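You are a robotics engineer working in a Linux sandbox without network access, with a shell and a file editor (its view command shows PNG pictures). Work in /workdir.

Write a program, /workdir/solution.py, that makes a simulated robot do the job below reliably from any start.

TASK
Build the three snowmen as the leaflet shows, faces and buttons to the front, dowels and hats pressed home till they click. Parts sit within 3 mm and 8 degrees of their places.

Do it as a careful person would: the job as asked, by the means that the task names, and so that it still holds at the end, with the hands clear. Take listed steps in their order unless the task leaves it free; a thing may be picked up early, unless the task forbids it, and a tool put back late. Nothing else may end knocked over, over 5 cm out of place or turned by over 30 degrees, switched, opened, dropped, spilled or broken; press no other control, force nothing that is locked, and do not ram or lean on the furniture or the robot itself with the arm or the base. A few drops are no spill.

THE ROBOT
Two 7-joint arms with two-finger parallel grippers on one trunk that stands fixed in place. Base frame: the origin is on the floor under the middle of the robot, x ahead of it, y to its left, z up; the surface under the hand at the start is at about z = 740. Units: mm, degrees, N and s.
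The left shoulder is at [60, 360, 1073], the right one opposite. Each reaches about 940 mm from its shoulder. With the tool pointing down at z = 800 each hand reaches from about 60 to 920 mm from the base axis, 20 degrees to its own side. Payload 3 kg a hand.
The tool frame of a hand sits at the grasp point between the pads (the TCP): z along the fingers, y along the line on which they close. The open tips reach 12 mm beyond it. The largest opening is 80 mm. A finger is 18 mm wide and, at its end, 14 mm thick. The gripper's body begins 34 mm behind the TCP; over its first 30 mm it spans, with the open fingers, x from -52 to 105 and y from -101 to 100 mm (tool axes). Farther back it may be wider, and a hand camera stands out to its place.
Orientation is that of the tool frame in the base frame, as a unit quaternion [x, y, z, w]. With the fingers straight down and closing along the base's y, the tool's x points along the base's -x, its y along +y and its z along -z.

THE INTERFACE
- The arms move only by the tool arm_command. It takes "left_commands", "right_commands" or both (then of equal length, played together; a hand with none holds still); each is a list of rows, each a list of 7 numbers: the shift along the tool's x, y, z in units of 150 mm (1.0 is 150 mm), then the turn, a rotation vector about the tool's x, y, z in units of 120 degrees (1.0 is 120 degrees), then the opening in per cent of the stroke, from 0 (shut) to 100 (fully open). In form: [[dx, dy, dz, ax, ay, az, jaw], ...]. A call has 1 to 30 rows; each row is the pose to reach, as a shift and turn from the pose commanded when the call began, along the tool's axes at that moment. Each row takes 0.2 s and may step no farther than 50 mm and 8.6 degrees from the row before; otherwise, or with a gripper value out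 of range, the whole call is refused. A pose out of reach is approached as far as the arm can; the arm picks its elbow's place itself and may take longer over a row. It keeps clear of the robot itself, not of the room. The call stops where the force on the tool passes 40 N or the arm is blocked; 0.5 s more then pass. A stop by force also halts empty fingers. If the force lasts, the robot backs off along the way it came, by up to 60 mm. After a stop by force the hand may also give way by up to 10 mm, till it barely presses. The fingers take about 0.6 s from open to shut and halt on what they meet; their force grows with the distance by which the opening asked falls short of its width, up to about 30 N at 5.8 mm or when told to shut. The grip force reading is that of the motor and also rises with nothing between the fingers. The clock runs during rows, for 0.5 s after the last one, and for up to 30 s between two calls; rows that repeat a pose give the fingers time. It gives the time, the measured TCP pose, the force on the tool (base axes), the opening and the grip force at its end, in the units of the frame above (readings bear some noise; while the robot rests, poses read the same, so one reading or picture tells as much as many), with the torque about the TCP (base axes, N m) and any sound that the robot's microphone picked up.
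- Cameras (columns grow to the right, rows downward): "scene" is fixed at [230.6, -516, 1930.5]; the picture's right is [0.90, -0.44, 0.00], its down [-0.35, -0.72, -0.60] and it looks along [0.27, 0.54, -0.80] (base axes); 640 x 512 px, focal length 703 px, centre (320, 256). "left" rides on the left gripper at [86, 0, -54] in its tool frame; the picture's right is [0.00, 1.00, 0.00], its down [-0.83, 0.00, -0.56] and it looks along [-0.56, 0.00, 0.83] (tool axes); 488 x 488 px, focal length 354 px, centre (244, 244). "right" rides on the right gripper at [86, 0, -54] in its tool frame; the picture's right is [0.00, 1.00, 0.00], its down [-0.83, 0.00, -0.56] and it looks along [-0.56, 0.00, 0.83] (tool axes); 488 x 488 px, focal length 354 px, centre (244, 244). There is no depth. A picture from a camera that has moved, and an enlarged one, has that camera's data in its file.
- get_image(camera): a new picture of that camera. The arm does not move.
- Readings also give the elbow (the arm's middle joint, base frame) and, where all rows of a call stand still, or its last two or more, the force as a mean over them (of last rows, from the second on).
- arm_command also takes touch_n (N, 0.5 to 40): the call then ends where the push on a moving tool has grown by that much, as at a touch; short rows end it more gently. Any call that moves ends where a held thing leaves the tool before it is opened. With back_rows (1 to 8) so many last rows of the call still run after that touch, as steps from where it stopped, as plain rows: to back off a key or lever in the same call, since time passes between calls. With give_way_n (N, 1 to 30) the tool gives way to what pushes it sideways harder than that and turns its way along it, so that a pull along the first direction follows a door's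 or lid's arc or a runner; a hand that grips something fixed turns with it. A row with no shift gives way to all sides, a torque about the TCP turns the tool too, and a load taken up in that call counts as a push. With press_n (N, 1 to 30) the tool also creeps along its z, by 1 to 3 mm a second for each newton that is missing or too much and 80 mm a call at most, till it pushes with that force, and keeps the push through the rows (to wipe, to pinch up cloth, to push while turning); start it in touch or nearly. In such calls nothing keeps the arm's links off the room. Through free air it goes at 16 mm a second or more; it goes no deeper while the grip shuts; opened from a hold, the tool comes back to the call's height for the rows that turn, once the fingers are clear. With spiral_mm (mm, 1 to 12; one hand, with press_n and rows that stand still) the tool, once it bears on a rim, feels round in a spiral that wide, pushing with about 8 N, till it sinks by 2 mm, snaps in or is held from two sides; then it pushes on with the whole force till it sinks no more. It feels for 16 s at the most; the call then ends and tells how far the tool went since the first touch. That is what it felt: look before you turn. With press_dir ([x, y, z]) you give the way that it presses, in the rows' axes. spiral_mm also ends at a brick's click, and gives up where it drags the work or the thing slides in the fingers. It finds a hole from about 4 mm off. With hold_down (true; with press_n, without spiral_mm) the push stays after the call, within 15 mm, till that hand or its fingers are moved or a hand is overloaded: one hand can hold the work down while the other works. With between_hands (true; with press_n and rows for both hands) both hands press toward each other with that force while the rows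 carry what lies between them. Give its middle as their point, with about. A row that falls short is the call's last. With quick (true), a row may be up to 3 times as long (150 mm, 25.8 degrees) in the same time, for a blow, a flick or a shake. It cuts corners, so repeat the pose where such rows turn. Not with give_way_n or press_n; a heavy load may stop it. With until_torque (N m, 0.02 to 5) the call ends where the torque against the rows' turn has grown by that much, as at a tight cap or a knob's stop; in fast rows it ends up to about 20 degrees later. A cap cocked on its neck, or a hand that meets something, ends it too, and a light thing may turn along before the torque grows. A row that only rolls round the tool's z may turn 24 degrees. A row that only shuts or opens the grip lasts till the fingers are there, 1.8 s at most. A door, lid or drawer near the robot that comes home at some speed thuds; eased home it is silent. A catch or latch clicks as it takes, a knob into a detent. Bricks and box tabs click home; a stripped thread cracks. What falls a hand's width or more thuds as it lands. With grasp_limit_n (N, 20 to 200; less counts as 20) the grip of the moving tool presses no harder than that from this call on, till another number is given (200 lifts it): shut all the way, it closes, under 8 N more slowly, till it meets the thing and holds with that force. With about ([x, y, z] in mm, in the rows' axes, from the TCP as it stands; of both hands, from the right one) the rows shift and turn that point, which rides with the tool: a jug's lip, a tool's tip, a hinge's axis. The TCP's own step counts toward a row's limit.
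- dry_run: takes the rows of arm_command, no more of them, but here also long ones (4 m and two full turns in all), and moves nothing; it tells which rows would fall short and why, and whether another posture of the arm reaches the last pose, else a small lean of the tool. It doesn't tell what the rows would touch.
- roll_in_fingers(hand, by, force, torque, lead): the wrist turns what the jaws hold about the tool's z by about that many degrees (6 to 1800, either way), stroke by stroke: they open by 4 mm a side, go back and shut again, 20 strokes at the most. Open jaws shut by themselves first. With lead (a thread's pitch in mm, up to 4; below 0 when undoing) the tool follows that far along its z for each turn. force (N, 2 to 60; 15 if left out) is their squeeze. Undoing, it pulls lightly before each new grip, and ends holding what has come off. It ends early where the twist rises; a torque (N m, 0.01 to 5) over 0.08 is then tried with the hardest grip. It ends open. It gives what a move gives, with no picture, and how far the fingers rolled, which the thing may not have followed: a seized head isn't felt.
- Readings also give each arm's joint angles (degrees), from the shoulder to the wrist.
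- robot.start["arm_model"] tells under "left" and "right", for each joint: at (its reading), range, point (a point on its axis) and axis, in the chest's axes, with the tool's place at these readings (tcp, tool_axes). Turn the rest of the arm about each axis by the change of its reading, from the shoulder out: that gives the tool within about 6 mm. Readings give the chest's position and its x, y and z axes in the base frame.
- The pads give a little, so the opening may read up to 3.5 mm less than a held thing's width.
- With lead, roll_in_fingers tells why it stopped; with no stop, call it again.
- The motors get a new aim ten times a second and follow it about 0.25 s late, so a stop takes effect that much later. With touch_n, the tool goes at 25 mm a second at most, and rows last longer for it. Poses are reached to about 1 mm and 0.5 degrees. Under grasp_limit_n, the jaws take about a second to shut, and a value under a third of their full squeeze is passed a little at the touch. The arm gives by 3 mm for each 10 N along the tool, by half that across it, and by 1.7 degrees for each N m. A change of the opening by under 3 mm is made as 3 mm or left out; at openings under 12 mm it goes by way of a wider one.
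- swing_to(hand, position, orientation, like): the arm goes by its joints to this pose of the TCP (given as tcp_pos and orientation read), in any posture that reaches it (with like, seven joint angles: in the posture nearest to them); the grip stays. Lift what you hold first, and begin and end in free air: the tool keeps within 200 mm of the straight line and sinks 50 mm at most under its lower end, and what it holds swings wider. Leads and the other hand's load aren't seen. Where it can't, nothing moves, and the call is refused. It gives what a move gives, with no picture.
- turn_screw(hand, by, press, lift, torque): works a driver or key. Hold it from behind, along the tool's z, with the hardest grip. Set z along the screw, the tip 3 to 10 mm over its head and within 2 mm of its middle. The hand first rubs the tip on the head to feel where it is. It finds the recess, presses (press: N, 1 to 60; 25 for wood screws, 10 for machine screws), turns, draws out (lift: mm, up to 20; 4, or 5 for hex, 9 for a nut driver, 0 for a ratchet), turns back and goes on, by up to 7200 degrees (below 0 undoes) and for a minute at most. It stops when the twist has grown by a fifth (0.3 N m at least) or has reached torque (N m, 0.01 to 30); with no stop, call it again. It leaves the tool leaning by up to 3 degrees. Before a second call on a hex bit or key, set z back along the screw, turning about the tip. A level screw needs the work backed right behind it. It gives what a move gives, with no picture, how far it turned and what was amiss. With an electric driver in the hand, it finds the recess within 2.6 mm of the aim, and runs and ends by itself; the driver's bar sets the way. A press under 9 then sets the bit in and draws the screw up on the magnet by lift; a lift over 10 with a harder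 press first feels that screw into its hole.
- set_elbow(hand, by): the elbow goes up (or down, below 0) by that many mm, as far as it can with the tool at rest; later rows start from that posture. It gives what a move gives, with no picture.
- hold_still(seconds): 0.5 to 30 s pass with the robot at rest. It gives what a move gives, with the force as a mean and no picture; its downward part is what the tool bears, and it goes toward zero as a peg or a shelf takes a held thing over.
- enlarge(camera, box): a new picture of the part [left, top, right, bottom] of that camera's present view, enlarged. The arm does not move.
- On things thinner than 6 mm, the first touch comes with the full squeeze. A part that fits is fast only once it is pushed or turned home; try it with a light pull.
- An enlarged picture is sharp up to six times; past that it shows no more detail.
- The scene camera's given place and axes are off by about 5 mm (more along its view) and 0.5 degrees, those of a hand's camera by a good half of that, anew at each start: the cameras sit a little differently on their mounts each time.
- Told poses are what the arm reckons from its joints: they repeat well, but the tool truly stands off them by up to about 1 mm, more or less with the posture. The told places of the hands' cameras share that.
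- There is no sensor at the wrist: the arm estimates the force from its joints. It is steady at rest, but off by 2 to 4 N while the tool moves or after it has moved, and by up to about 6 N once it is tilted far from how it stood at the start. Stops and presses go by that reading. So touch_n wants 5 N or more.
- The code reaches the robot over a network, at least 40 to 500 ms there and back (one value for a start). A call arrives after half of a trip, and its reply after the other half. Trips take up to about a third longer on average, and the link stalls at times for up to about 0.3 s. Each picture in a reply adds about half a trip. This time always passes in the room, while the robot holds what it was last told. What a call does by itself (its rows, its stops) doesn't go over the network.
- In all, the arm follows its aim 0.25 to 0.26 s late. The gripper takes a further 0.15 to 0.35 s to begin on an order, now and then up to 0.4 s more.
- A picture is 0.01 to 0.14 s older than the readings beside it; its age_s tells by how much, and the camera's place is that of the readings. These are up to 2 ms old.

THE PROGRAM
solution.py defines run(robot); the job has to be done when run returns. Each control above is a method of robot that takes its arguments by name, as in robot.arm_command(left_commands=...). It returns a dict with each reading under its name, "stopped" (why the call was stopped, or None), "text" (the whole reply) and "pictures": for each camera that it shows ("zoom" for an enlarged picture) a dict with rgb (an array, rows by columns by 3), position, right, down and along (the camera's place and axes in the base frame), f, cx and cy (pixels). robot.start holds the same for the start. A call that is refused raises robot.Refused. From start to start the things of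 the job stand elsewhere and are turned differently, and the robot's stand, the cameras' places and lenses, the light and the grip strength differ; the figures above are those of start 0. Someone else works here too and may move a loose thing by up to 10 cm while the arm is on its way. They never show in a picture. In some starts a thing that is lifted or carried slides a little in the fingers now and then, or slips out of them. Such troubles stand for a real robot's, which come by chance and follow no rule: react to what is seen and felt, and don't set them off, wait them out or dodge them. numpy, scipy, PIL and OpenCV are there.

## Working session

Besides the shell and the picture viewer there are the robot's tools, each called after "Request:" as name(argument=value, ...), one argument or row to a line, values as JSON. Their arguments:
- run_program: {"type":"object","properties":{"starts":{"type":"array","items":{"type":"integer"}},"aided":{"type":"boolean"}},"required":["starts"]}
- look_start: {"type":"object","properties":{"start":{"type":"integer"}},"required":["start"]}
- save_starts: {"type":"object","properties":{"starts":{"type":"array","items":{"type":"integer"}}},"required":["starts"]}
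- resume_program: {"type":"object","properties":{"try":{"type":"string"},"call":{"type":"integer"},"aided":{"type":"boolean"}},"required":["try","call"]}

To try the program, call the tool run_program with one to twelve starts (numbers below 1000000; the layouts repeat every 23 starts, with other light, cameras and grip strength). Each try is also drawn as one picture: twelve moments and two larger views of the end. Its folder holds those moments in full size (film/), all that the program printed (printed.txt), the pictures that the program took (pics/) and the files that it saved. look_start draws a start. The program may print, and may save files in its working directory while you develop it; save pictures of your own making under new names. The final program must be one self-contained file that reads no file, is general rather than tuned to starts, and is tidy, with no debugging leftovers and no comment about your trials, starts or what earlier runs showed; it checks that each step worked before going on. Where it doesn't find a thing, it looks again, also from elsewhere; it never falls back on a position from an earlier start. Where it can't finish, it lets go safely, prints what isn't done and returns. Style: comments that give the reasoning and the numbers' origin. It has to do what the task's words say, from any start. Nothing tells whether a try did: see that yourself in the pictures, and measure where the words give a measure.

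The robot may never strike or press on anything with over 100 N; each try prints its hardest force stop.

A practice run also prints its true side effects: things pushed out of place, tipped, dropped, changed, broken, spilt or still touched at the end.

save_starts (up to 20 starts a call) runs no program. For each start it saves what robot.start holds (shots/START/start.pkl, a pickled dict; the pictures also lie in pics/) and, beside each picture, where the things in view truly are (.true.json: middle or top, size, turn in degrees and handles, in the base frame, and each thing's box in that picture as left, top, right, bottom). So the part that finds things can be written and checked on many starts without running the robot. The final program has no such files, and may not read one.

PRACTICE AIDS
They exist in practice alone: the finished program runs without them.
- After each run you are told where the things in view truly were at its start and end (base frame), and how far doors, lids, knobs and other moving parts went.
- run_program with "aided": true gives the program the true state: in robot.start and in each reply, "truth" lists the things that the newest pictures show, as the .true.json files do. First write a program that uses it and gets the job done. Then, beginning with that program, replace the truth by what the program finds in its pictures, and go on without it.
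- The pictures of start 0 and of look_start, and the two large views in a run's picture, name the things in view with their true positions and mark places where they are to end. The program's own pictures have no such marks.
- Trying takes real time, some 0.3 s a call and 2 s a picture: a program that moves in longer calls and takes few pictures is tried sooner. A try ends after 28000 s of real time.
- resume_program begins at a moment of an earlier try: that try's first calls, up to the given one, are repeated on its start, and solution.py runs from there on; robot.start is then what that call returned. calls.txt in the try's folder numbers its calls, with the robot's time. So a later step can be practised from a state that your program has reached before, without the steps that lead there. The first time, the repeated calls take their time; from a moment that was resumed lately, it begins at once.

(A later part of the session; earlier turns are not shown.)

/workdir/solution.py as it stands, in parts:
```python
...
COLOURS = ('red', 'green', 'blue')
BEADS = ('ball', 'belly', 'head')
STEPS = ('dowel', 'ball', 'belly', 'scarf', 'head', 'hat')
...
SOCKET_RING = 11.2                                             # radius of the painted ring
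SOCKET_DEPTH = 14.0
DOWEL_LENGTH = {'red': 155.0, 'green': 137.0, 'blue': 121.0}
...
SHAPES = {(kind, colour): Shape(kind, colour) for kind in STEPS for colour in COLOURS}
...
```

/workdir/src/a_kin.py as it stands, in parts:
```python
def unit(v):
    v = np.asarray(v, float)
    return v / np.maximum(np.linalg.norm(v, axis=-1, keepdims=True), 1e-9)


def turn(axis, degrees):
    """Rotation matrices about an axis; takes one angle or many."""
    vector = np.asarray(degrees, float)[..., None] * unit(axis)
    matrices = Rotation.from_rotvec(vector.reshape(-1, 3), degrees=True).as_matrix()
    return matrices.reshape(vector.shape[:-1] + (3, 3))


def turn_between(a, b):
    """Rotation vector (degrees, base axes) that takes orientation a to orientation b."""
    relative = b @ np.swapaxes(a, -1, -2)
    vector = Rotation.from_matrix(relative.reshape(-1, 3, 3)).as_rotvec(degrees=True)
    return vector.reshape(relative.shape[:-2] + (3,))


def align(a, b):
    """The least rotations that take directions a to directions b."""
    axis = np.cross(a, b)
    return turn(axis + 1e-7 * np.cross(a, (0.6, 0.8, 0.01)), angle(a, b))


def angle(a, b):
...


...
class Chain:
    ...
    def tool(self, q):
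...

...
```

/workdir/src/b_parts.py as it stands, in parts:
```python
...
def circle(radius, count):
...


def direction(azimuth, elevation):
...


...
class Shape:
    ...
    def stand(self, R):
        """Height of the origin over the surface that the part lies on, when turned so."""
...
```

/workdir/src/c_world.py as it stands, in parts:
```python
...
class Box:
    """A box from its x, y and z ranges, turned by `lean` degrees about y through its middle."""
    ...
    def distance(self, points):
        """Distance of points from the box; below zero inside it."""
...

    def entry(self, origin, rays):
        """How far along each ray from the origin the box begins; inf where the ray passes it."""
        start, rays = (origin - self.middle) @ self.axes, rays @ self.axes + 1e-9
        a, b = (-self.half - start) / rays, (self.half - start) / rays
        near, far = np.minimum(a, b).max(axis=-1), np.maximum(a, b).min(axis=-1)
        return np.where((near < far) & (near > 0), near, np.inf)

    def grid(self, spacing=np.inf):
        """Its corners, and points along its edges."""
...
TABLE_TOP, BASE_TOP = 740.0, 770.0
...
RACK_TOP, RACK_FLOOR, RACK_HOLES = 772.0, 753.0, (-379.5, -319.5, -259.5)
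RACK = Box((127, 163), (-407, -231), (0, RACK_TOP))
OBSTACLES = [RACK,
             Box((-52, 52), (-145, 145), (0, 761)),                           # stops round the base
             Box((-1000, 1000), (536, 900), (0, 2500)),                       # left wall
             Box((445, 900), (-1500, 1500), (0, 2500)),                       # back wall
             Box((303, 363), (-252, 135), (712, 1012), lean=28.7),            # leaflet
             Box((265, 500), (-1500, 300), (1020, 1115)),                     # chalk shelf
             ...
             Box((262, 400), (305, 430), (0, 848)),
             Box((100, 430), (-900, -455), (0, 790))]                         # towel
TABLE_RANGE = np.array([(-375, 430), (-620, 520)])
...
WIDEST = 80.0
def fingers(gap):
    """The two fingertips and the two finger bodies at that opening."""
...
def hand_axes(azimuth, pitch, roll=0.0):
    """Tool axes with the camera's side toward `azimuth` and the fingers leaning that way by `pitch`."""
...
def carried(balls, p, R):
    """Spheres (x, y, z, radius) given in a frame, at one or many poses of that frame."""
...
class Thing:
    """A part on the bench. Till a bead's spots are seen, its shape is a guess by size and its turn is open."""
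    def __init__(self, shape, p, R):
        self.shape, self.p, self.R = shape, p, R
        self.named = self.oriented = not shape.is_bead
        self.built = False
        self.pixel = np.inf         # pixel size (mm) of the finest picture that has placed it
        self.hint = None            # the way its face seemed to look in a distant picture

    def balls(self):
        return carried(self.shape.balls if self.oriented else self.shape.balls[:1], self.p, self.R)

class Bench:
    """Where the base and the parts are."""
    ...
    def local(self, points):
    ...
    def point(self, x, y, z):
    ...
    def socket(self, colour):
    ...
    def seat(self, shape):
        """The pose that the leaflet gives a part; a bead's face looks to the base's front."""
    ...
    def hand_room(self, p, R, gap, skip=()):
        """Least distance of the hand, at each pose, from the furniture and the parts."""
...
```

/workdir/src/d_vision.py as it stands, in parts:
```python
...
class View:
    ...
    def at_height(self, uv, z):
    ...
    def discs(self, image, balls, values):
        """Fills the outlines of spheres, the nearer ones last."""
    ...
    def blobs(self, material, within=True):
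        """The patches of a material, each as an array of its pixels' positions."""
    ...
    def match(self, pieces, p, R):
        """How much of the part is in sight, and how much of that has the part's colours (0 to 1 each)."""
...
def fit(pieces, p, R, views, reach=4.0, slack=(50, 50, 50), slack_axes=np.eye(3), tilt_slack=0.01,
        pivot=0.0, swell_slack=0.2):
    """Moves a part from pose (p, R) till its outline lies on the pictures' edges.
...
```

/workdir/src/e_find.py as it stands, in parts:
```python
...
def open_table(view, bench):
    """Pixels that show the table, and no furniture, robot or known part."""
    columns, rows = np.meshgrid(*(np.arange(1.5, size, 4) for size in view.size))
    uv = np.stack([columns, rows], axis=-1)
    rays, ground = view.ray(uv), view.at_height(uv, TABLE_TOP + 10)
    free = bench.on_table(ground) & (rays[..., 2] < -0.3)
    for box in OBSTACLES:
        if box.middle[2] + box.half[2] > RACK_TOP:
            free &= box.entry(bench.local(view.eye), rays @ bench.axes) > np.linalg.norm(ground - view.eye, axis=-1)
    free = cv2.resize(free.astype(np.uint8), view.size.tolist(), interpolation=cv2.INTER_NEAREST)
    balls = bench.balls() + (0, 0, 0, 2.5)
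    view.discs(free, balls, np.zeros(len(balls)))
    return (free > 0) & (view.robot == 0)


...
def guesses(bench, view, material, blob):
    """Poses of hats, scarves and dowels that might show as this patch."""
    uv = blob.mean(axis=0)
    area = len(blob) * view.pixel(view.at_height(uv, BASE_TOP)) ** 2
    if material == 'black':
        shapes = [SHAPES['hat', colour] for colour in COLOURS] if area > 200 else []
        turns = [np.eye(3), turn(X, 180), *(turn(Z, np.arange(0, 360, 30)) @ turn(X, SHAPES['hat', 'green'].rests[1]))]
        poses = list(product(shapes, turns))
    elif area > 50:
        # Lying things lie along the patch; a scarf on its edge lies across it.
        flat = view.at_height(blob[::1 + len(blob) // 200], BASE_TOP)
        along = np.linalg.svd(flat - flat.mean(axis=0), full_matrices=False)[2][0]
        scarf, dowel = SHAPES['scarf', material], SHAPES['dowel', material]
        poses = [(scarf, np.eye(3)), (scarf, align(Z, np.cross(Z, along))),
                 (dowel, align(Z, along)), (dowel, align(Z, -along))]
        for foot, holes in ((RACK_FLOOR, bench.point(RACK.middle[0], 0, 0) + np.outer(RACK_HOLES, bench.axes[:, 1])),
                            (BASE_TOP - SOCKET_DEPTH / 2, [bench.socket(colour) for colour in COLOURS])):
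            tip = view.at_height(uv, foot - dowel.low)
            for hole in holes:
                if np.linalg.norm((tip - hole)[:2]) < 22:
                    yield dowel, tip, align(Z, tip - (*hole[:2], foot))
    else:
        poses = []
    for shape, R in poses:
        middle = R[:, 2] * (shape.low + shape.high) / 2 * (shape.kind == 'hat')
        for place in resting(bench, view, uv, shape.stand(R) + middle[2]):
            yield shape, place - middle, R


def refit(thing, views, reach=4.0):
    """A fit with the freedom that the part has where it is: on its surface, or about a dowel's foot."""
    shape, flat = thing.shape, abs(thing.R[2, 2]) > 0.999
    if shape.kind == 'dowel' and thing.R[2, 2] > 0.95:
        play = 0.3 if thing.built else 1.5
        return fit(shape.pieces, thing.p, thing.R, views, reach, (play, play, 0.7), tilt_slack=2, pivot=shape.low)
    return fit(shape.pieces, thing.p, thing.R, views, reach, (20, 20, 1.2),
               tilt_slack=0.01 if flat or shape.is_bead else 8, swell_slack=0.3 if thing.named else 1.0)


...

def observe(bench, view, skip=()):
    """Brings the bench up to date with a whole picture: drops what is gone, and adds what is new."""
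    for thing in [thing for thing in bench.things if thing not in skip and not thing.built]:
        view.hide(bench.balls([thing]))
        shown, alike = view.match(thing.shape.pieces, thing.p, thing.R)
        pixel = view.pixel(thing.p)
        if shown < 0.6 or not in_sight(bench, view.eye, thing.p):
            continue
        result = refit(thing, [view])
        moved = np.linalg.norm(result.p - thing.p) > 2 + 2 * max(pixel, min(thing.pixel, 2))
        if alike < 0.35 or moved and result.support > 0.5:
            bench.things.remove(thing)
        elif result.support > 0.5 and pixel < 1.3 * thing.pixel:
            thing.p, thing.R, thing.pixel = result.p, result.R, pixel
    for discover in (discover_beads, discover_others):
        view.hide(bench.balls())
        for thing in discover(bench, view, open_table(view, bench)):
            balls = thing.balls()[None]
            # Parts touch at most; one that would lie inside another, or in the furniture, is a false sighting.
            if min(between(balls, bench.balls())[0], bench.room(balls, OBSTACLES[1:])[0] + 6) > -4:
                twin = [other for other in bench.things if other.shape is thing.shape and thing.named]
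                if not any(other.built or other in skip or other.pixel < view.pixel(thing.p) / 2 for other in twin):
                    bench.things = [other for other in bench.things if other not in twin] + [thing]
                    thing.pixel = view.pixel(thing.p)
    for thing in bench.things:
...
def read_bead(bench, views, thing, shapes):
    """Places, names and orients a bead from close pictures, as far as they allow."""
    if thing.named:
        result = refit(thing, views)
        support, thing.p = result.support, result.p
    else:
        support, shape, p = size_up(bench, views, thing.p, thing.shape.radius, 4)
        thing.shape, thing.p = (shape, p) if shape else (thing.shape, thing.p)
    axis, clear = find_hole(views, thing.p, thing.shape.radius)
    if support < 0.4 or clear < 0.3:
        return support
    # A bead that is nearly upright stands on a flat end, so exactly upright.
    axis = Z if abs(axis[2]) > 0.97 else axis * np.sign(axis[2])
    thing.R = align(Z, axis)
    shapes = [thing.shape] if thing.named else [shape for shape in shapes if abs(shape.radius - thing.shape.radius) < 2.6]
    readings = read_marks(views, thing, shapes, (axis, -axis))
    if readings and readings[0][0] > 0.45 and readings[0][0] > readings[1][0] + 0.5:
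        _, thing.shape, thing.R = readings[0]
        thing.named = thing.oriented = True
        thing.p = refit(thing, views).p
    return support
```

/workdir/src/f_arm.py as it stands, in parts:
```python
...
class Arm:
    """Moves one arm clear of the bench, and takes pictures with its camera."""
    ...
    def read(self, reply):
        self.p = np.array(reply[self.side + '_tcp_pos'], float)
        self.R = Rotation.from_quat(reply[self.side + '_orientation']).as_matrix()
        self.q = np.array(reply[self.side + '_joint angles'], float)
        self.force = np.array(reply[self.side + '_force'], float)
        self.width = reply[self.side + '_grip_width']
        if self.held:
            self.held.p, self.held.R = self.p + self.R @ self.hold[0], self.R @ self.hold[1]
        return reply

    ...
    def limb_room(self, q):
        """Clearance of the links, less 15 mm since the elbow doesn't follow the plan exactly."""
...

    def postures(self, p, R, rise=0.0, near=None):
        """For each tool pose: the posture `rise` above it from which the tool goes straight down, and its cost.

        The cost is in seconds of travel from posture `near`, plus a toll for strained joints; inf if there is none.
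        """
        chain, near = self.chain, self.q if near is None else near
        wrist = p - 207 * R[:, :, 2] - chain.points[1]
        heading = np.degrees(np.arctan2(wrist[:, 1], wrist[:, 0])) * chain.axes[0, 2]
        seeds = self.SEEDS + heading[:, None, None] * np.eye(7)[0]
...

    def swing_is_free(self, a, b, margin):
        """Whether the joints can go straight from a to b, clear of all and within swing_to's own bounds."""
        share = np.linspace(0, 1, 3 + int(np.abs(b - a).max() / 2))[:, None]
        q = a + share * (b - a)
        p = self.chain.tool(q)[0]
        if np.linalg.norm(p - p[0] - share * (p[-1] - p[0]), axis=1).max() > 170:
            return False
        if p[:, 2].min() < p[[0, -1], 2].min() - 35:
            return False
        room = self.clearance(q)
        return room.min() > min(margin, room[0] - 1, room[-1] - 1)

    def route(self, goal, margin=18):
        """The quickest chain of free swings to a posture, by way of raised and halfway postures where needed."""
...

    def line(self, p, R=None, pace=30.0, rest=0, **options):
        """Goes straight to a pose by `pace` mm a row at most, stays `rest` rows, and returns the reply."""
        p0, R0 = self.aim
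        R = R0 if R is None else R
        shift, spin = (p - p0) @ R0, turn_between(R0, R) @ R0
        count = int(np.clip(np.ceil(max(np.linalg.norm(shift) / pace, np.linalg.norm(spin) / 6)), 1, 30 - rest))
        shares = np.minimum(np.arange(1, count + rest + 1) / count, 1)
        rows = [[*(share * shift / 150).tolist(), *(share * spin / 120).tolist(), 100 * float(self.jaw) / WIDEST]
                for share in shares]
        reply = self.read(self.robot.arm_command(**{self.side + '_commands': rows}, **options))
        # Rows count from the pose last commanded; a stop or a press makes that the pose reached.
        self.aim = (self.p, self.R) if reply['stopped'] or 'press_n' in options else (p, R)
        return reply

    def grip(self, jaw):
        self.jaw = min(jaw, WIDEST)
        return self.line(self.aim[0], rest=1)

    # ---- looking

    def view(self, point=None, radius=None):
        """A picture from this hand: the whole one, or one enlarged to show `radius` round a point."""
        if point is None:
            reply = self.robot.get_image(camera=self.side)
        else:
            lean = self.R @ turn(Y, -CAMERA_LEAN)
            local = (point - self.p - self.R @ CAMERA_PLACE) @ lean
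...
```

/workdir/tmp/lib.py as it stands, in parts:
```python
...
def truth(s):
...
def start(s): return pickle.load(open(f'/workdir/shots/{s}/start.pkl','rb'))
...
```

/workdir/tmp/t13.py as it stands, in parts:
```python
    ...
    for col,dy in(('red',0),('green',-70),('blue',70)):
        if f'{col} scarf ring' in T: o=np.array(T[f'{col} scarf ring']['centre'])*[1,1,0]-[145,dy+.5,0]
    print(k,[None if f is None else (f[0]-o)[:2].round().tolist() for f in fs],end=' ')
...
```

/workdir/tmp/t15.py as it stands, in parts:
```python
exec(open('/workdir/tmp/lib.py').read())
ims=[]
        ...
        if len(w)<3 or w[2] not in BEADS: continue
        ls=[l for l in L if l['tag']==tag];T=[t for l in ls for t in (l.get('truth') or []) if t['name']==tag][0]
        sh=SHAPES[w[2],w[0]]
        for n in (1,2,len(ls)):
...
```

```bash
cd /workdir && python3 - <<'E'
import pickle
L=pickle.load(open('runs/006_start22/log.pkl','rb'))
print(L[0].keys(),len(L)); print([(l['tag'],type(l.get('truth'))) for l in L][:6])
E
sed -i "s/T=\[t for l in ls for t in (l.get('truth') or \[\]) if t\['name'\]==tag\]\[0\]/T=truth(s).get(tag)/; s/        sh=SHAPES\[w\[2\],w\[0\]\]/        if T is None: continue\n        sh=SHAPES[w[2],w[0]]/" tmp/t15.py; python3 tmp/t15.py
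```

```text
dict_keys(['position', 'right', 'down', 'along', 'f', 'cx', 'cy', 'age_s', 'rgb', 'cam', 'tag', 'left', 'right_pose', 'width']) 13
[('room', <class 'NoneType'>), ('room', <class 'NoneType'>), ('room', <class 'NoneType'>), ('room', <class 'NoneType'>), ('red buttoned ball', <class 'NoneType'>), ('red buttoned belly', <class 'NoneType'>)]
red buttoned ball      n1 sup 0.85 red ball     or False tilt 0/0 yaw 90.0/153.0 dp [-0.52 -0.19  0.57] 0.03s
red buttoned ball      n2 sup 0.85 red ball     or False tilt 0/0 yaw 90.0/153.0 dp [-0.52 -0.19  0.57] 0.03s
red buttoned ball      n1 sup 0.85 red ball     or False tilt 0/0 yaw 90.0/153.0 dp [-0.52 -0.19  0.57] 0.03s
red buttoned belly     n1 sup 0.00 red belly    or False tilt 0/180 yaw 90.0/-165.0 dp [1.75 2.25 0.92] 0.01s
red buttoned belly     n2 sup 0.00 red belly    or False tilt 0/180 yaw 90.0/-165.0 dp [1.75 2.25 0.92] 0.01s
red buttoned belly     n1 sup 0.00 red belly    or False tilt 0/180 yaw 90.0/-165.0 dp [1.75 2.25 0.92] 0.01s
red cheeked head       n1 sup 0.94 red head     or True tilt 0/0 yaw 1.5/2.0 dp [-0.29 -0.5   0.62] 0.04s
red cheeked head       n2 sup 0.94 red head     or True tilt 0/0 yaw 1.5/2.0 dp [-0.29 -0.5   0.62] 0.04s
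red cheeked head       n1 sup 0.94 red head     or True tilt 0/0 yaw 1.5/2.0 dp [-0.29 -0.5   0.62] 0.04s
green buttoned ball    n1 sup 0.85 green ball   or False tilt 0/0 yaw 90.0/-84.0 dp [-0.77 -0.07  0.85] 0.03s
green buttoned ball    n2 sup 0.85 green ball   or False tilt 0/0 yaw 90.0/-84.0 dp [-0.77 -0.07  0.85] 0.03s
green buttoned ball    n1 sup 0.85 green ball   or False tilt 0/0 yaw 90.0/-84.0 dp [-0.77 -0.07  0.85] 0.03s
green buttoned belly   n1 sup 0.88 green belly  or True tilt 180/180 yaw -103.7/76.0 dp [-0.52  0.02  0.56] 0.03s
green buttoned belly   n2 sup 0.88 green belly  or True tilt 180/180 yaw -103.7/76.0 dp [-0.52  0.02  0.56] 0.04s
green buttoned belly   n1 sup 0.88 green belly  or True tilt 180/180 yaw -103.7/76.0 dp [-0.52  0.02  0.56] 0.03s
green cheeked head     n1 sup 0.74 green head   or True tilt 0/0 yaw -104.5/-104.0 dp [-0.34  0.08  0.37] 0.04s
green cheeked head     n2 sup 0.74 green head   or True tilt 0/0 yaw -104.5/-104.0 dp [-0.34  0.08  0.37] 0.04s
green cheeked head     n1 sup 0.74 green head   or True tilt 0/0 yaw -104.5/-104.0 dp [-0.34  0.08  0.37] 0.04s
blue buttoned ball     n1 sup 0.85 blue ball    or False tilt 0/0 yaw 90.0/-147.0 dp [-0.06  0.1   0.13] 0.03s
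blue buttoned ball     n2 sup 0.85 blue ball    or False tilt 0/0 yaw 90.0/-147.0 dp [-0.06  0.1   0.13] 0.03s
blue buttoned ball     n1 sup 0.85 blue ball    or False tilt 0/0 yaw 90.0/-147.0 dp [-0.06  0.1   0.13] 0.03s
blue buttoned belly    n1 sup 0.88 blue belly   or False tilt 0/0 yaw 90.0/128.0 dp [ 0.11 -0.   -0.12] 0.04s
blue buttoned belly    n2 sup 0.88 blue belly   or False tilt 0/0 yaw 90.0/128.0 dp [ 0.11 -0.   -0.12] 0.04s
blue buttoned belly    n1 sup 0.88 blue belly   or False tilt 0/0 yaw 90.0/128.0 dp [ 0.11 -0.   -0.12] 0.04s
blue cheeked head      n1 sup 0.98 blue head    or False tilt 0/0 yaw 90.0/63.0 dp [-0.49  0.01  0.55] 0.03s
blue cheeked head      n2 sup 0.98 blue head    or False tilt 0/0 yaw 90.0/63.0 dp [-0.49  0.01  0.55] 0.03s
blue cheeked head      n1 sup 0.98 blue head    or False tilt 0/0 yaw 90.0/63.0 dp [-0.49  0.01  0.55] 0.03s
red buttoned ball      n1 sup 0.99 red ball     or False tilt 0/0 yaw 90.0/-178.0 dp [-0.48 -0.15  0.57] 0.03s
red buttoned ball      n2 sup 0.99 red ball     or False tilt 0/0 yaw 90.0/-178.0 dp [-0.48 -0.15  0.57] 0.03s
red buttoned ball      n1 sup 0.99 red ball     or False tilt 0/0 yaw 90.0/-178.0 dp [-0.48 -0.15  0.57] 0.03s
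red buttoned belly     n1 sup 0.95 red belly    or False tilt 0/0 yaw 90.0/-139.0 dp [-0.56  0.62  0.92] 0.03s
red buttoned belly     n2 sup 0.95 red belly    or False tilt 0/0 yaw 90.0/-139.0 dp [-0.56  0.62  0.92] 0.03s
red buttoned belly     n1 sup 0.95 red belly    or False tilt 0/0 yaw 90.0/-139.0 dp [-0.56  0.62  0.92] 0.03s
red cheeked head       n1 sup 0.96 red head     or False tilt 0/0 yaw 90.0/87.0 dp [-0.65 -0.01  0.74] 0.04s
red cheeked head       n2 sup 0.96 red head     or False tilt 0/0 yaw 90.0/87.0 dp [-0.65 -0.01  0.74] 0.04s
red cheeked head       n1 sup 0.96 red head     or False tilt 0/0 yaw 90.0/87.0 dp [-0.65 -0.01  0.74] 0.03s
green buttoned ball    n1 sup 0.94 green ball   or False tilt 0/180 yaw 90.0/109.0 dp [-0.77 -0.01  0.85] 0.03s
green buttoned ball    n2 sup 0.94 green ball   or False tilt 0/180 yaw 90.0/109.0 dp [-0.77 -0.01  0.85] 0.03s
green buttoned ball    n1 sup 0.94 green ball   or False tilt 0/180 yaw 90.0/109.0 dp [-0.77 -0.01  0.85] 0.03s
green buttoned belly   n1 sup 0.96 green belly  or True tilt 0/0 yaw -59.0/-59.0 dp [-0.6  -0.3   0.56] 0.04s
green buttoned belly   n2 sup 0.96 green belly  or True tilt 0/0 yaw -59.0/-59.0 dp [-0.6  -0.3   0.56] 0.04s
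green buttoned belly   n1 sup 0.96 green belly  or True tilt 0/0 yaw -59.0/-59.0 dp [-0.6  -0.3   0.56] 0.04s
green cheeked head     n1 sup 0.81 green head   or False tilt 0/67 yaw 90.0/95.0 dp [-16.58   3.47  10.41] 0.03s
green cheeked head     n2 sup 0.81 green head   or False tilt 0/67 yaw 90.0/95.0 dp [-16.58   3.47  10.41] 0.03s
green cheeked head     n1 sup 0.81 green head   or False tilt 0/67 yaw 90.0/95.0 dp [-16.58   3.47  10.41] 0.03s
blue buttoned ball     n1 sup 0.96 blue ball    or False tilt 0/0 yaw 90.0/3.0 dp [ 0.01 -0.12  0.13] 0.03s
blue buttoned ball     n2 sup 0.96 blue ball    or False tilt 0/0 yaw 90.0/3.0 dp [ 0.01 -0.12  0.13] 0.03s
blue buttoned ball     n1 sup 0.96 blue ball    or False tilt 0/0 yaw 90.0/3.0 dp [ 0.01 -0.12  0.13] 0.03s
blue buttoned belly    n1 sup 0.95 blue belly   or False tilt 0/0 yaw 90.0/109.0 dp [ 0.11  0.   -0.12] 0.04s
blue buttoned belly    n2 sup 0.95 blue belly   or False tilt 0/0 yaw 90.0/109.0 dp [ 0.11  0.   -0.12] 0.04s
blue buttoned belly    n1 sup 0.95 blue belly   or False tilt 0/0 yaw 90.0/109.0 dp [ 0.11  0.   -0.12] 0.04s
blue cheeked head      n1 sup 0.00 blue head    or False tilt 0/0 yaw 90.0/-99.0 dp [-4.81  6.39 -8.45] 0.02s
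blue cheeked head      n2 sup 0.00 blue head    or False tilt 0/0 yaw 90.0/-99.0 dp [-4.81  6.39 -8.45] 0.02s
blue cheeked head      n1 sup 0.00 blue head    or False tilt 0/0 yaw 90.0/-99.0 dp [-4.81  6.39 -8.45] 0.02s
```

```bash
cd /workdir && python3 - <<'E'
import re
def sub(path,a,b,n=1):
    s=open(path).read(); assert s.count(a)>=1,(path,a); open(path,'w').write(s.replace(a,b) if n==0 else s.replace(a,b,n))
# world
sub('src/c_world.py',"Box((100, 430), (-900, -455), (0, 790))]                         # towel","Box((-20, 430), (-900, -455), (0, 790))]                         # towel")
sub('src/c_world.py',"""        self.hint = None            # the way its face seemed to look in a distant picture
""","""        self.hint = None            # the way its face seemed to look in a distant picture
        self.examined = False       # whether it has been looked at closely where it now lies
        self.moves = 0              # how often it has been set down anew
""")
# arm
s=open('src/f_arm.py').read()
a=s.index("    def postures(self"); b=s.index("    def swing_is_free")
s=s[:a]+'''    def reaches(self, p, R):
        """Whether the wrist, 207 mm behind the TCP, is within the 807 mm that the arm's links add up to."""
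        return np.linalg.norm(p - 207 * R[..., 2] - self.chain.points[1], axis=-1) < 800

    def postures(self, p, R, way=()):
        """For each tool pose: a posture that reaches it, and its cost (inf if there is none).

        With `way`, a list of shifts from the poses, the tool has to pass all these places in straight
        moves, and the posture is that at the last. The cost is seconds of travel plus a toll for strained joints.
        """
        chain = self.chain
        wrist = p - 207 * R[:, :, 2] - chain.points[1]
        heading = np.degrees(np.arctan2(wrist[:, 1], wrist[:, 0])) * chain.axes[0, 2]
        seeds = self.SEEDS + heading[:, None, None] * np.eye(7)[0]
        seeds = np.concatenate([seeds, np.broadcast_to(self.q, (len(p), 1, 7))], axis=1)
        pose = np.repeat(np.nonzero(self.reaches(p, R))[0], seeds.shape[1])
        q, toll = seeds[np.unique(pose)].reshape(-1, 7), np.zeros(len(pose))
        best, cost = np.zeros((len(p), 7)), np.full(len(p), np.inf)
        for i, shift in enumerate([0, *way]):
            if not len(q):
                return best, cost
            q, miss = chain.solve(q, (p + shift)[pose], R[pose], 6 if i else 24, keep=6 if i else 9)
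            pose, q, toll = (values[miss < 1] for values in (pose, q, toll))
            if len(q):
                room = self.limb_room(q)
                margin = np.minimum(q - chain.low, chain.high - q)
                strain = (np.maximum(0, 25 - margin) ** 2).sum(axis=1) / 100 + np.maximum(0, 30 - room) / 15
                toll = np.maximum(toll, strain)
                pose, q, toll = (values[room > 0] for values in (pose, q, toll))
        # Postures near the seeds' plain one keep the elbow up and the moves between them short.
        total = toll + np.abs(q - self.q).max(axis=1, initial=0) / 40 + (np.abs(q[:, 2]) + np.abs(q[:, 4]) / 2) / 60
        for i in np.argsort(-total):
            best[pose[i]], cost[pose[i]] = q[i], total[i]
        return best, cost

'''+s[b:]
a=s.index("    def line(self"); b=s.index("    # ---- looking")
s=s[:a]+'''    def line(self, p, R=None, pace=30.0, jaw=None, **options):
        """Goes straight to a pose by `pace` mm a row at most, there sets the opening if one is given."""
        p0, R0 = self.aim
        R = R0 if R is None else R
        shift, spin = (p - p0) @ R0, turn_between(R0, R) @ R0
        count = int(min(np.ceil(max(np.linalg.norm(shift) / pace, np.linalg.norm(spin) / 6)), 29))
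        steps = [((i + 1) / count, self.jaw) for i in range(count)]
        if jaw is not None or not steps:
            self.jaw = self.jaw if jaw is None else min(jaw, WIDEST)
            steps.append((1, self.jaw))
        rows = [[*(share * shift / 150).tolist(), *(share * spin / 120).tolist(), 100 * float(opening) / WIDEST]
                for share, opening in steps]
        reply = self.read(self.robot.arm_command(**{self.side + '_commands': rows}, **options))
        # Rows count from the pose last commanded; a stop or a press makes that the pose reached.
        self.aim = (self.p, self.R) if reply['stopped'] or 'press_n' in options else (p, R)
        return reply

    def grip(self, jaw):
        return self.line(self.aim[0], jaw=jaw)

'''+s[b:]
s=s.replace("""        self.force = np.array(reply[self.side + '_force'], float)
""","")
open('src/f_arm.py','w').write(s)

# find
s=open('src/e_find.py').read()
a=s.index("        for foot, holes in (("); b=s.index("    else:\n        poses = []")
s=s[:a]+s[b:]
a=s.index("def refit("); b=s.index("def observe(")
s=s[:a]+'''def refit(bench, thing, views, reach=4.0):
    """A fit with the freedom that the part has where it is: on its surface, or about a dowel's foot."""
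    shape, flat = thing.shape, abs(thing.R[2, 2]) > 0.999
    if shape.kind == 'dowel' and thing.R[2, 2] > 0.95:
        play = 0.3 if thing.built else 1.5
        return fit(shape.pieces, thing.p, thing.R, views, reach, (play, play, 0.7), tilt_slack=2, pivot=shape.low)
    sink = thing.p[2] - bench.ground(thing.p) - shape.stand(thing.R)
    p, play = (thing.p - sink * Z, 0.4) if flat and thing.oriented and abs(sink) < 3 else (thing.p, 1.2)
    return fit(shape.pieces, p, thing.R, views, reach, (20, 20, play),
               tilt_slack=0.01 if flat or shape.is_bead else 8, swell_slack=0.3 if thing.named else 1.0)


def likeliest(bench, view, options):
    """That of the guessed parts which the picture bears out best once it is fitted, if any."""
    options.sort(key=lambda thing: -view.match(thing.shape.pieces, thing.p, thing.R)[1])
    best, most = None, 0.0
    for thing in options[:6]:
        thing.p, thing.R, support, swell = refit(bench, thing, [view], 5)
        shown, alike = view.match(thing.shape.pieces, thing.p, thing.R)
        # Parts come upright; another pose has to fit clearly better.
        score = support + alike - abs(swell) / 4 + 0.15 * (thing.R[2, 2] > 0.95)
        if shown > 0.7 and support > 0.5 and alike > 0.55 and score > most:
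            best, most = thing, score
    return best


def discover_standing_dowels(bench, view, _):
    """Dowels stand in the rack's holes, or loose in a socket."""
    feet = [bench.point(RACK.middle[0], y, RACK_FLOOR) for y in RACK_HOLES]
    feet += [bench.socket(colour) - SOCKET_DEPTH / 2 * Z for colour in COLOURS]
    for colour in COLOURS:
        dowel = SHAPES['dowel', colour]
        tips = [(view.at_height(blob.mean(axis=0), foot[2] - dowel.low), foot)
                for blob in view.blobs(colour) for foot in feet]
        yield likeliest(bench, view, [Thing(dowel, tip, align(Z, tip - foot))
                                      for tip, foot in tips if np.linalg.norm((tip - foot)[:2]) < 14])


def discover_others(bench, view, free):
    rings = np.array([(*bench.socket(colour), SOCKET_RING + 3) for colour in COLOURS])
    unpainted = free.astype(np.uint8)
    view.discs(unpainted, rings, np.zeros(3))
    for material in ('black',) + COLOURS:
        for blob in view.blobs(material, unpainted > 0):
            yield likeliest(bench, view, [Thing(*guess) for guess in guesses(bench, view, material, blob)])


'''+s[b:]
s=s.replace("refit(thing, [view])","refit(bench, thing, [view])").replace("refit(thing, views)","refit(bench, thing, views)")
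s=s.replace("for discover in (discover_beads, discover_others):","for discover in (discover_standing_dowels, discover_beads, discover_others):")
s=s.replace("for thing in discover(bench, view, open_table(view, bench)):","for thing in filter(None, discover(bench, view, open_table(view, bench))):")
s=s.replace("""            free &= box.entry(bench.local(view.eye), rays @ bench.axes) > np.linalg.norm(ground - view.eye, axis=-1)""",
"""            entry = box.entry(bench.local(view.eye), rays @ bench.axes, grown=6)
            free &= entry > np.linalg.norm(ground - view.eye, axis=-1)""")
open('src/e_find.py','w').write(s)
sub('src/c_world.py','''    def entry(self, origin, rays):''','''    def entry(self, origin, rays, grown=0.0):''')
sub('src/c_world.py','''a, b = (-self.half - start) / rays, (self.half - start) / rays''','''a, b = (-self.half - grown - start) / rays, (self.half + grown - start) / rays''')
E
cat > src/g_plan.py <<'E'


# ---------------------------------------------------------------- choosing a grasp

# Where on the pads (tool x, y, z) a part may be held: their middle, or nearer the tips to keep those off the table.
PAD_SPOTS = np.array([(0, 0, 3), (0, 0, 6), (-3.5, 0, 6.5), (3.5, 0, 6.5), (0, 0, 8.5), (-5, 0, 9), (5, 0, 9)])
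TALLEST_TIP = BASE_TOP - SOCKET_DEPTH + max(DOWEL_LENGTH.values())
HOVER = 55.0        # from this high over a part on the table the open fingers clear all beads


class Holds(namedtuple('Holds', 'p R toll')):
    """Poses of a part in the tool frame, and a toll for each. All tolls and costs are reckoned in seconds."""

    def take(self, rows):
        return Holds(self.p[rows], self.R[rows], self.toll[rows])


def holds_on(thing, level, height, width):
    """Ways to close the fingers on a part at that height; for a bead, those from above it in orientation `level`."""
    shape = thing.shape
    if shape.is_bead:
        pitches = (-36, -24, -12, 0, 12, 24, 33, 39, 45, 51, 57)
        R = np.swapaxes(hand_axes(*grid(np.arange(0, 360, 10), pitches, (0, -9, 9))), 1, 2) @ level
        R, spots = R[np.abs(R[:, 1, 2]) < 0.72], PAD_SPOTS[:4]           # not on the flat ends
    else:
        R, spots = turn(Y, np.arange(0, 360, 6)), PAD_SPOTS
    spot, i = grid(range(len(spots)), range(len(R)))
    p, R = spots[spot] - height * R[i, :, 2], R[i]
    toll = np.sum((spots[spot] - PAD_SPOTS[0]) ** 2, axis=1) / 12 + abs(height) / 10
    if shape.is_bead and thing.oriented:
        # A pad that closes on a button would push the bead askew.
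        toll += 4 * (np.abs(R[:, 1] @ unit([place for _, place in shape.marks]).T).max(axis=1) > 0.92)
    # What stands out beyond the pads, a nose or a brim, has to pass the fingers.
    balls = carried(shape.balls if thing.oriented else shape.balls[:1], p, R)
    proud = np.abs(balls[..., 1]) + balls[..., 3] > width / 2 + 0.5
    room = np.min([box.distance(balls[..., :3]) for box in fingers(width)], axis=0) - balls[..., 3]
    return Holds(p, R, toll).take(~(proud & (room < 1.5)).any(axis=1))


def awkwardness(R):
    """A toll for the tool's lean; inf where the camera or the hand's side would be lower than the fingers."""
    up = R[..., 2, :]
    pitch, roll = np.degrees(np.arctan2(up[..., 0], -up[..., 2])), np.abs(90 - angle(up, Y))
    return np.where((pitch > -39) & (pitch < 61) & (roll < 22), ((pitch - 8) / 35) ** 2 + roll / 10, np.inf)


def tightness(room):
    """A toll for a clearance (mm): none from 6 mm on, and more than a second grasp costs where it is next to nothing."""
    return np.where(room > 0.2, 0.7 * np.maximum(0, 6 - room) ** 2, np.inf)


def rise_from(bench, shape, p):
    """How far a part at p has to rise to be free: on the base, till it is above all dowels."""
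    if shape.kind == 'dowel' or min(np.linalg.norm((p - bench.socket(colour))[:2]) for colour in COLOURS) > 8:
        return HOVER
    return max(HOVER, TALLEST_TIP + 14 - p[2] - shape.low)


Choice = namedtuple('Choice', 'cost row p R rise posture')


class Station:
    """Tool poses at one end of a carry: a row for each hold, a column for each pose (p, R) of the part there.

    The tool comes straight down by `rise`, after a level move of `aside` mm toward its camera's side.
    """

    def __init__(self, arm, holds, p, R, gap, rise=HOVER, aside=0.0, skip=(), toll=0.0):
        self.arm, self.gap, self.rise, self.aside, self.skip = arm, gap, rise, aside, skip
        self.R = R @ np.swapaxes(holds.R, 1, 2)[:, None]
        self.p = p - np.einsum('hvij,hj->hvi', self.R, holds.p)
        self.hope = np.where(arm.reaches(self.p, self.R), toll + awkwardness(self.R), np.inf)
        likely = np.isfinite(self.hope)
        self.hope[likely] += tightness(arm.bench.hand_room(self.p[likely], self.R[likely], gap, skip))
        self.cost = np.full(self.hope.shape, np.inf)
        self.postures = np.zeros(self.hope.shape + (7,))
        self.solved = np.zeros(self.hope.shape, bool)

    def solve(self, row_toll=0.0, count=120):
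        """Works out the arm's postures and the whole way down for the most promising poses not yet solved."""
        rank = np.where(self.solved, np.inf, self.hope + np.reshape(row_toll, (-1, 1)))
        chosen = np.argsort(rank, axis=None)[:min(count, np.isfinite(rank).sum())]
        at = np.unravel_index(chosen, rank.shape)
        p, R, bench = self.p[at], self.R[at], self.arm.bench
        way = [height * Z for height in np.linspace(0, self.rise, 2 + int(self.rise / 60))[1:]]
        way.append(way[-1] - self.aside * unit(R[:, :, 0] * (1, 1, 0)))
        self.postures[at], seconds = self.arm.postures(p, R, way)
        sweep = [bench.hand_room(p + shift, R, self.gap, self.skip) for shift in [9 * Z, 19 * Z, 32 * Z] + way[:-2]]
        sweep += [bench.hand_room(p + shift, R, WIDEST, self.skip) for shift in way[-2:]]
        self.cost[at] = self.hope[at] + seconds + tightness(np.min(sweep, axis=0)) / 2
        self.solved[at] = True

    def choice(self, row):
        column = self.cost[row].argmin()
        return Choice(self.cost[row, column], row, self.p[row, column], self.R[row, column], self.rise,
                      self.postures[row, column])

    def best(self, row_toll=0.0):
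        """The cheapest pose that the arm can take; its cost, which includes the row's toll, is inf if there is none."""
        for _ in range(4):
            self.solve(row_toll)
            total = self.cost.min(axis=1) + row_toll
            if np.isfinite(total.min()):
                break
        return self.choice(total.argmin())._replace(cost=total.min())


def spins(shape):
    """The turns about its axis that leave a part the same."""
    return turn(Z, [0] if shape.is_bead else np.arange(0, 360, 15))


def where_it_lies(arm, thing, holds, gap):
    R = thing.R if thing.shape.is_bead else hand_level(thing.R[:, 2])
    return Station(arm, holds, thing.p, R @ spins(thing.shape), gap, rise_from(arm.bench, thing.shape, thing.p))


def hand_level(axis):
    """An orientation with that z and a level y, so that fingers along y close level."""
    return turn(Z, np.degrees(np.arctan2(axis[1], axis[0]))) @ turn(Y, angle(axis, Z))


def on_its_seat(arm, thing, holds, gap, rough=False):
    """On the snowman. The hand first stands aside, so that its camera sees the dowel's tip past the part."""
    shape = thing.shape
    p, R = arm.bench.seat(shape)
    aside = 0 if shape.kind == 'dowel' else shape.reach + 30
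    return Station(arm, holds, p, R @ spins(shape), gap, rise_from(arm.bench, shape, p), aside, [thing])


def open_spots(arm, thing, count):
    """Places on the table with much room round them, near the base and the part; each with a toll."""
    bench = arm.bench
    x, y = grid(np.arange(-280, 100, 20), np.arange(-400, 440, 20))
    spots = bench.origin + np.column_stack([x, y, 0 * x]) @ bench.axes.T
    ground = bench.ground(spots[:, None] + circle(45, 8))
    spots[:, 2] = ground[:, 0]
    balls = np.column_stack([spots + 25 * Z, 0 * x])[:, None]
    room = np.min([cdist(balls[:, 0, :3], bench.balls([thing])[:, :3]).min(axis=1, initial=200)]
                  + [box.distance(bench.local(balls[:, 0, :3])) for box in OBSTACLES], axis=0)
    # The arm is handiest some 450 mm from its shoulder, seen from above.
    handy = np.abs(np.linalg.norm((spots - arm.chain.points[1])[:, :2], axis=1) - 450)
    toll = (np.maximum(0, 130 - room) / 20) ** 2 + (handy / 100) ** 2 + np.linalg.norm(spots - thing.p, axis=1) / 300
    toll[(np.ptp(ground, axis=1) > 0) | (room < 60)] = np.inf
    chosen, tolls = [], []
    for _ in range(count):
        chosen.append(spots[toll.argmin()])
        tolls.append(toll.min())
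        toll[np.linalg.norm(spots - chosen[-1], axis=1) < 90] = np.inf
    return np.array(chosen), np.array(tolls)


def on_the_table(arm, thing, holds, gap, rough=False):
    """On an open spot, as upright as each hold allows, and turned so that the next grasp is an easy one."""
    shape, rests = thing.shape, np.array(thing.shape.rests)
    # Of all ways to lie at a tilt, the one that leaves the hand nearest to upright.
    up = direction(0, -80) @ holds.R
    spin = 180 - np.degrees(np.arctan2(up[:, 1], up[:, 0]))
    options = turn(Y, rests) @ turn(Z, spin[:, None] * (rests > 0))
    rest = np.isfinite(awkwardness(options @ np.swapaxes(holds.R, 1, 2)[:, None])).argmax(axis=1)
    lying, tilt_toll = options[np.arange(len(rest)), rest], rests[rest] / 6 + 12 * (rest > 0)
    spots, spot_tolls = open_spots(arm, thing, 1 if rough else 3)
    spot, yaw = grid(range(len(spots)), np.arange(0, 360, 360 if rough else 15))
    # The next grasp comes aslant from the side of the face, or of the top if the part isn't upright yet.
    ahead = 0 * yaw
    if not rough:
        ahead = arm.postures(spots[spot] + 20 * Z, hand_axes(yaw + 180, 45), [HOVER * Z])[1]
        ahead = np.minimum(ahead - min(ahead.min(), 1e3), 25) / 2
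        ahead += tightness(arm.bench.hand_room(spots[spot] + 25 * Z, hand_axes(yaw + 180, 45), WIDEST, [thing]) + 1).clip(0, 12)
    p = spots[spot] + shape.stand(lying)[:, None, None] * Z
    return Station(arm, holds, p, turn(Z, yaw) @ lying[:, None], gap, skip=[thing],
                   toll=tilt_toll[:, None] + spot_tolls[spot] - spot_tolls[0] + ahead)


Plan = namedtuple('Plan', 'cost pick hold width gap destination')


def plan_carry(arm, thing, destination, spare):
    """The best grasp that is free both where the part lies and at the destination, or None."""
    plans = []
    level = arm.bench.seat(thing.shape)[1] if destination is on_its_seat else thing.R
    for height, width in thing.shape.grips:
        holds, gap = holds_on(thing, level, height, width), width + spare
        if not len(holds.p):
            continue
        hope = destination(arm, thing, holds, gap, rough=True).hope.min(axis=1)
        holds, hope = holds.take(np.isfinite(hope)), hope[np.isfinite(hope)]
        pick = where_it_lies(arm, thing, holds, gap)
        for _ in range(5):
            pick.solve(holds.toll + hope)
            so_far = holds.toll + pick.cost.min(axis=1, initial=np.inf)
            rows = np.argsort(so_far + hope)[:min(10, np.isfinite(so_far + hope).sum())]
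            if len(rows):
                place = destination(arm, thing, holds.take(rows), gap).best(so_far[rows])
                row, hope[rows] = rows[place.row], np.inf
                if np.isfinite(place.cost):
                    plans.append(Plan(place.cost, pick.choice(row), holds.take(row), width, gap, destination))
                    break
        if plans:
            break
    return plans[0] if plans else None


def plan_move(arm, thing):
    """Straight to its seat if that is as good as by way of the table, which costs a second grasp; or None."""
    for spare in (12, 6):           # by how much the fingers open wider than the part
        direct = plan_carry(arm, thing, on_its_seat, spare) if thing.oriented else None
        detour = 18 + 15 * thing.moves
        if direct and direct.cost < detour + 8:
            return direct
        staged = plan_carry(arm, thing, on_the_table, spare)
        if direct or staged:
            return direct if not staged or direct and direct.cost < staged.cost + detour else staged
    return None
E
cat > tmp/t16.py <<'E'
exec(open('/workdir/tmp/lib.py').read())
class Fake:
    def __init__(s,k): s.start=start(k)
def world(k,rng):
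    r=Fake(k);b=Bench();L,R=Arm(r,'left',b),Arm(r,'right',b);L.other,R.other=R,L;T=truth(k)
    for col,dy in(('red',0),('green',-70),('blue',70)):
        if f'{col} scarf ring' in T: o=np.array(T[f'{col} scarf ring']['centre'])*[1,1,0]-[145,dy+.5,0]
    b.origin=o;th={}
    for n,t in T.items():
        w=n.split()
        if w[2] in BEADS:
            s=SHAPES[w[2],w[0]];Rr=turn(Z,t['yaw']-90)@turn(Y,t['tilt'])@turn(Z,rng.uniform(0,360) if 0<t['tilt']<180 else 0)
            p=np.array(t['centre']);p[2]=b.ground(p)+s.stand(Rr);x=Thing(s,p,Rr);x.named=x.oriented=True;th[s]=x
    for c,y,ys,h in zip(COLOURS,(-319.5,-379.5,-259.5),(0,-70,70),((15,-360),(-5,-210),(15,-285))):
        s=SHAPES['dowel',c];th[s]=Thing(s,b.point(145,y,753-s.low),np.eye(3))
        s=SHAPES['scarf',c];th[s]=Thing(s,b.point(145,ys,760),np.eye(3))
        s=SHAPES['hat',c];th[s]=Thing(s,b.point(*h,749-s.low),np.eye(3))
    b.things=list(th.values())
    for a,p in((L,(400,480,1050.)),(R,(480,-300,1050.))):
        a.park=a.postures(np.array([p]),hand_axes(180,0)[None])[0][0];put(a,a.park)
    return b,L,R,th
def put(a,q): a.q=q;(a.p,),(a.R,)=a.chain.tool(q)
def lean(R): return [int(round(x)) for x in(np.degrees(np.arctan2(R[1,0],R[0,0])),np.degrees(np.arctan2(R[2,0],-R[2,2])),90-angle(R[2],Y))]
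if __name__=='__main__':
  V=len(sys.argv)==2
  for k in map(int,sys.argv[1:]):
    b,L,R,th=world(k,np.random.default_rng(k));t0=time.time();out=[]
    for kind in STEPS:
        for c in COLOURS:
            s=SHAPES[kind,c]
            if s not in th:
                x=Thing(s,*b.seat(s));x.named=x.oriented=x.built=True;b.things.append(x);out.append('-');continue
            x=th[s];a=L if b.local(x.p)[1]>-140 else R;put(a.other,a.other.park);tag=''
            for it in range(5):
                t=time.time();P=plan_move(a,x)
                if P is None: tag+='X';break
                try: n1=len(a.route(P.pick.posture))
                except Trouble: n1=0;tag+='r'
                put(a,P.pick.posture);a.held=x;a.hold=P.hold.p,P.hold.R;a.jaw=a.width=P.width
                h=Holds(P.hold.p[None],P.hold.R[None],0)
                ch=P.destination(a,x,h,P.gap).best()
                try: n2=len(a.route(ch.posture))
                except Trouble: n2=0;tag+='R'
                if V: print(s.name,P.destination.__name__,'cost %.1f'%P.cost,'tilt',round(angle(x.R[:,2],Z)),lean(P.pick.R),P.hold.p.round(1),'->',lean(ch.R),b.local(ch.p).round(),'%.1f'%ch.cost,'room %.1f %.1f'%(b.hand_room(P.pick.p[None],P.pick.R[None],P.gap)[0],b.hand_room(ch.p[None],ch.R[None],P.gap,[x])[0]),n1,n2,'%.1fs'%(time.time()-t))
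                put(a,ch.posture);a.held=None;a.jaw=a.width=80;x.p,x.R=ch.p+ch.R@P.hold.p,ch.R@P.hold.R
                if P.destination is on_its_seat: x.built=True;tag+='%d'%P.cost;break
                x.moves+=1;tag+='s'
            out.append(tag)
    print(k,' '.join(out),'%.0fs'%(time.time()-t0),flush=True)
E
python3 tmp/t16.py 1
```

```text
red dowel on_its_seat cost 5.1 tilt 0 [-165, -18, 0] [0. 0. 3.] -> [-135, -18, 0] [ -1.  86. 897.] 1.6 room 5.7 60.0 1 2 1.1s
green dowel on_its_seat cost 1.5 tilt 0 [180, 0, 0] [0. 0. 3.] -> [-150, 0, 0] [  0.  -4. 879.] 0.8 room 5.7 21.2 1 2 1.3s
blue dowel on_its_seat cost 1.5 tilt 0 [180, 0, 0] [0. 0. 3.] -> [-150, 0, 0] [  0. -86. 862.] 0.6 room 5.7 18.2 1 1 1.6s
red ball on_its_seat cost 10.3 tilt 0 [159, 39, 9] [0. 0. 6.] -> [-113, 39, 9] [  3.  89. 799.] 4.6 room 6.0 5.3 1 1 1.4s
green ball on_the_table cost 37.9 tilt 180 [170, 39, 0] [0. 0. 3.] -> [150, -28, 0] [-181.  261.  766.] 36.0 room 6.0 11.3 1 1 2.9s
green ball on_the_table cost 25.3 tilt 113 [150, 45, 0] [0. 0. 3.] -> [150, -26, 0] [-181.  261.  766.] 23.2 room 6.0 11.5 2 2 2.7s
green ball on_the_table cost 5.2 tilt 42 [150, 24, 0] [0. 0. 3.] -> [149, -18, 0] [-181.  260.  764.] 3.8 room 6.0 9.6 2 1 3.3s
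green ball on_its_seat cost 13.7 tilt 0 [120, 45, 0] [-3.5  0.   6.5] -> [0, 45, 0] [ -2.  -4. 798.] 5.9 room 6.0 5.2 2 2 1.3s
blue ball on_its_seat cost 11.9 tilt 0 [123, 39, 0] [3.5 0.  6.5] -> [30, 39, 0] [ -6. -90. 790.] 3.6 room 4.0 5.2 1 2 1.3s
red belly on_its_seat cost 9.7 tilt 0 [-99, 45, 0] [0. 0. 3.] -> [-50, 45, 0] [ -1.  88. 841.] 2.7 room 6.0 7.7 2 1 1.5s
green belly on_its_seat cost 10.2 tilt 0 [31, 45, 0] [0. 0. 6.] -> [0, 45, 0] [ -4.  -4. 833.] 5.4 room 6.0 9.5 1 2 1.3s
blue belly on_its_seat cost 23.2 tilt 0 [-41, 33, 0] [3.5 0.  6.5] -> [120, 33, 0] [  3. -92. 822.] 10.1 room 2.8 3.5 2 1 1.6s
red scarf on_its_seat cost 14.1 tilt 0 [-90, 36, 0] [-5.  0.  9.] -> [-120, 36, 0] [  1.  88. 873.] 4.6 room 6.0 3.9 1 2 1.8s
green scarf on_its_seat cost 7.9 tilt 0 [-105, 30, 0] [-5.  0.  9.] -> [-120, 30, 0] [  0.  -3. 860.] 1.8 room 6.4 5.5 2 2 2.1s
blue scarf on_its_seat cost 4.5 tilt 0 [-105, 12, 0] [0.  0.  8.5] -> [-135, 12, 0] [  1. -85. 846.] 1.2 room 5.7 5.1 2 1 2.2s
red head on_its_seat cost 6.5 tilt 0 [-163, 0, 0] [0. 0. 3.] -> [20, 0, 0] [  0.  86. 886.] 4.2 room 6.0 9.7 2 2 1.3s
green head on_the_table cost 37.3 tilt 67 [20, 39, 0] [-3.5  0.   6.5] -> [92, 37, 6] [-181.   59.  763.] 31.6 room 6.0 3.8 2 2 2.1s
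green head on_its_seat cost 9.1 tilt 67 [-114, 31, 1] [0. 0. 6.] -> [174, -36, 9] [ -4.  -4. 872.] 5.2 room 5.2 5.8 1 2 1.1s
blue head on_its_seat cost 4.6 tilt 0 [-169, 0, 0] [0. 0. 6.] -> [-160, 0, 0] [  0. -86. 859.] 1.9 room 6.0 5.2 2 2 1.1s
red hat on_its_seat cost 6.5 tilt 0 [105, 24, 0] [0. 0. 6.] -> [15, 24, 0] [ -2.  86. 923.] 5.2 room 6.0 13.7 1 2 1.2s
green hat on_its_seat cost 2.1 tilt 0 [15, 12, 0] [0. 0. 6.] -> [30, 12, 0] [ -1.  -4. 904.] 0.8 room 5.9 13.0 2 2 1.9s
blue hat on_its_seat cost 1.7 tilt 0 [15, 6, 0] [0. 0. 6.] -> [15, 6, 0] [ -1. -87. 886.] 0.6 room 5.9 11.7 2 1 1.8s
1 5 1 1 10 sss13 11 9 10 23 14 7 4 6 s9 4 6 2 1 38s
```

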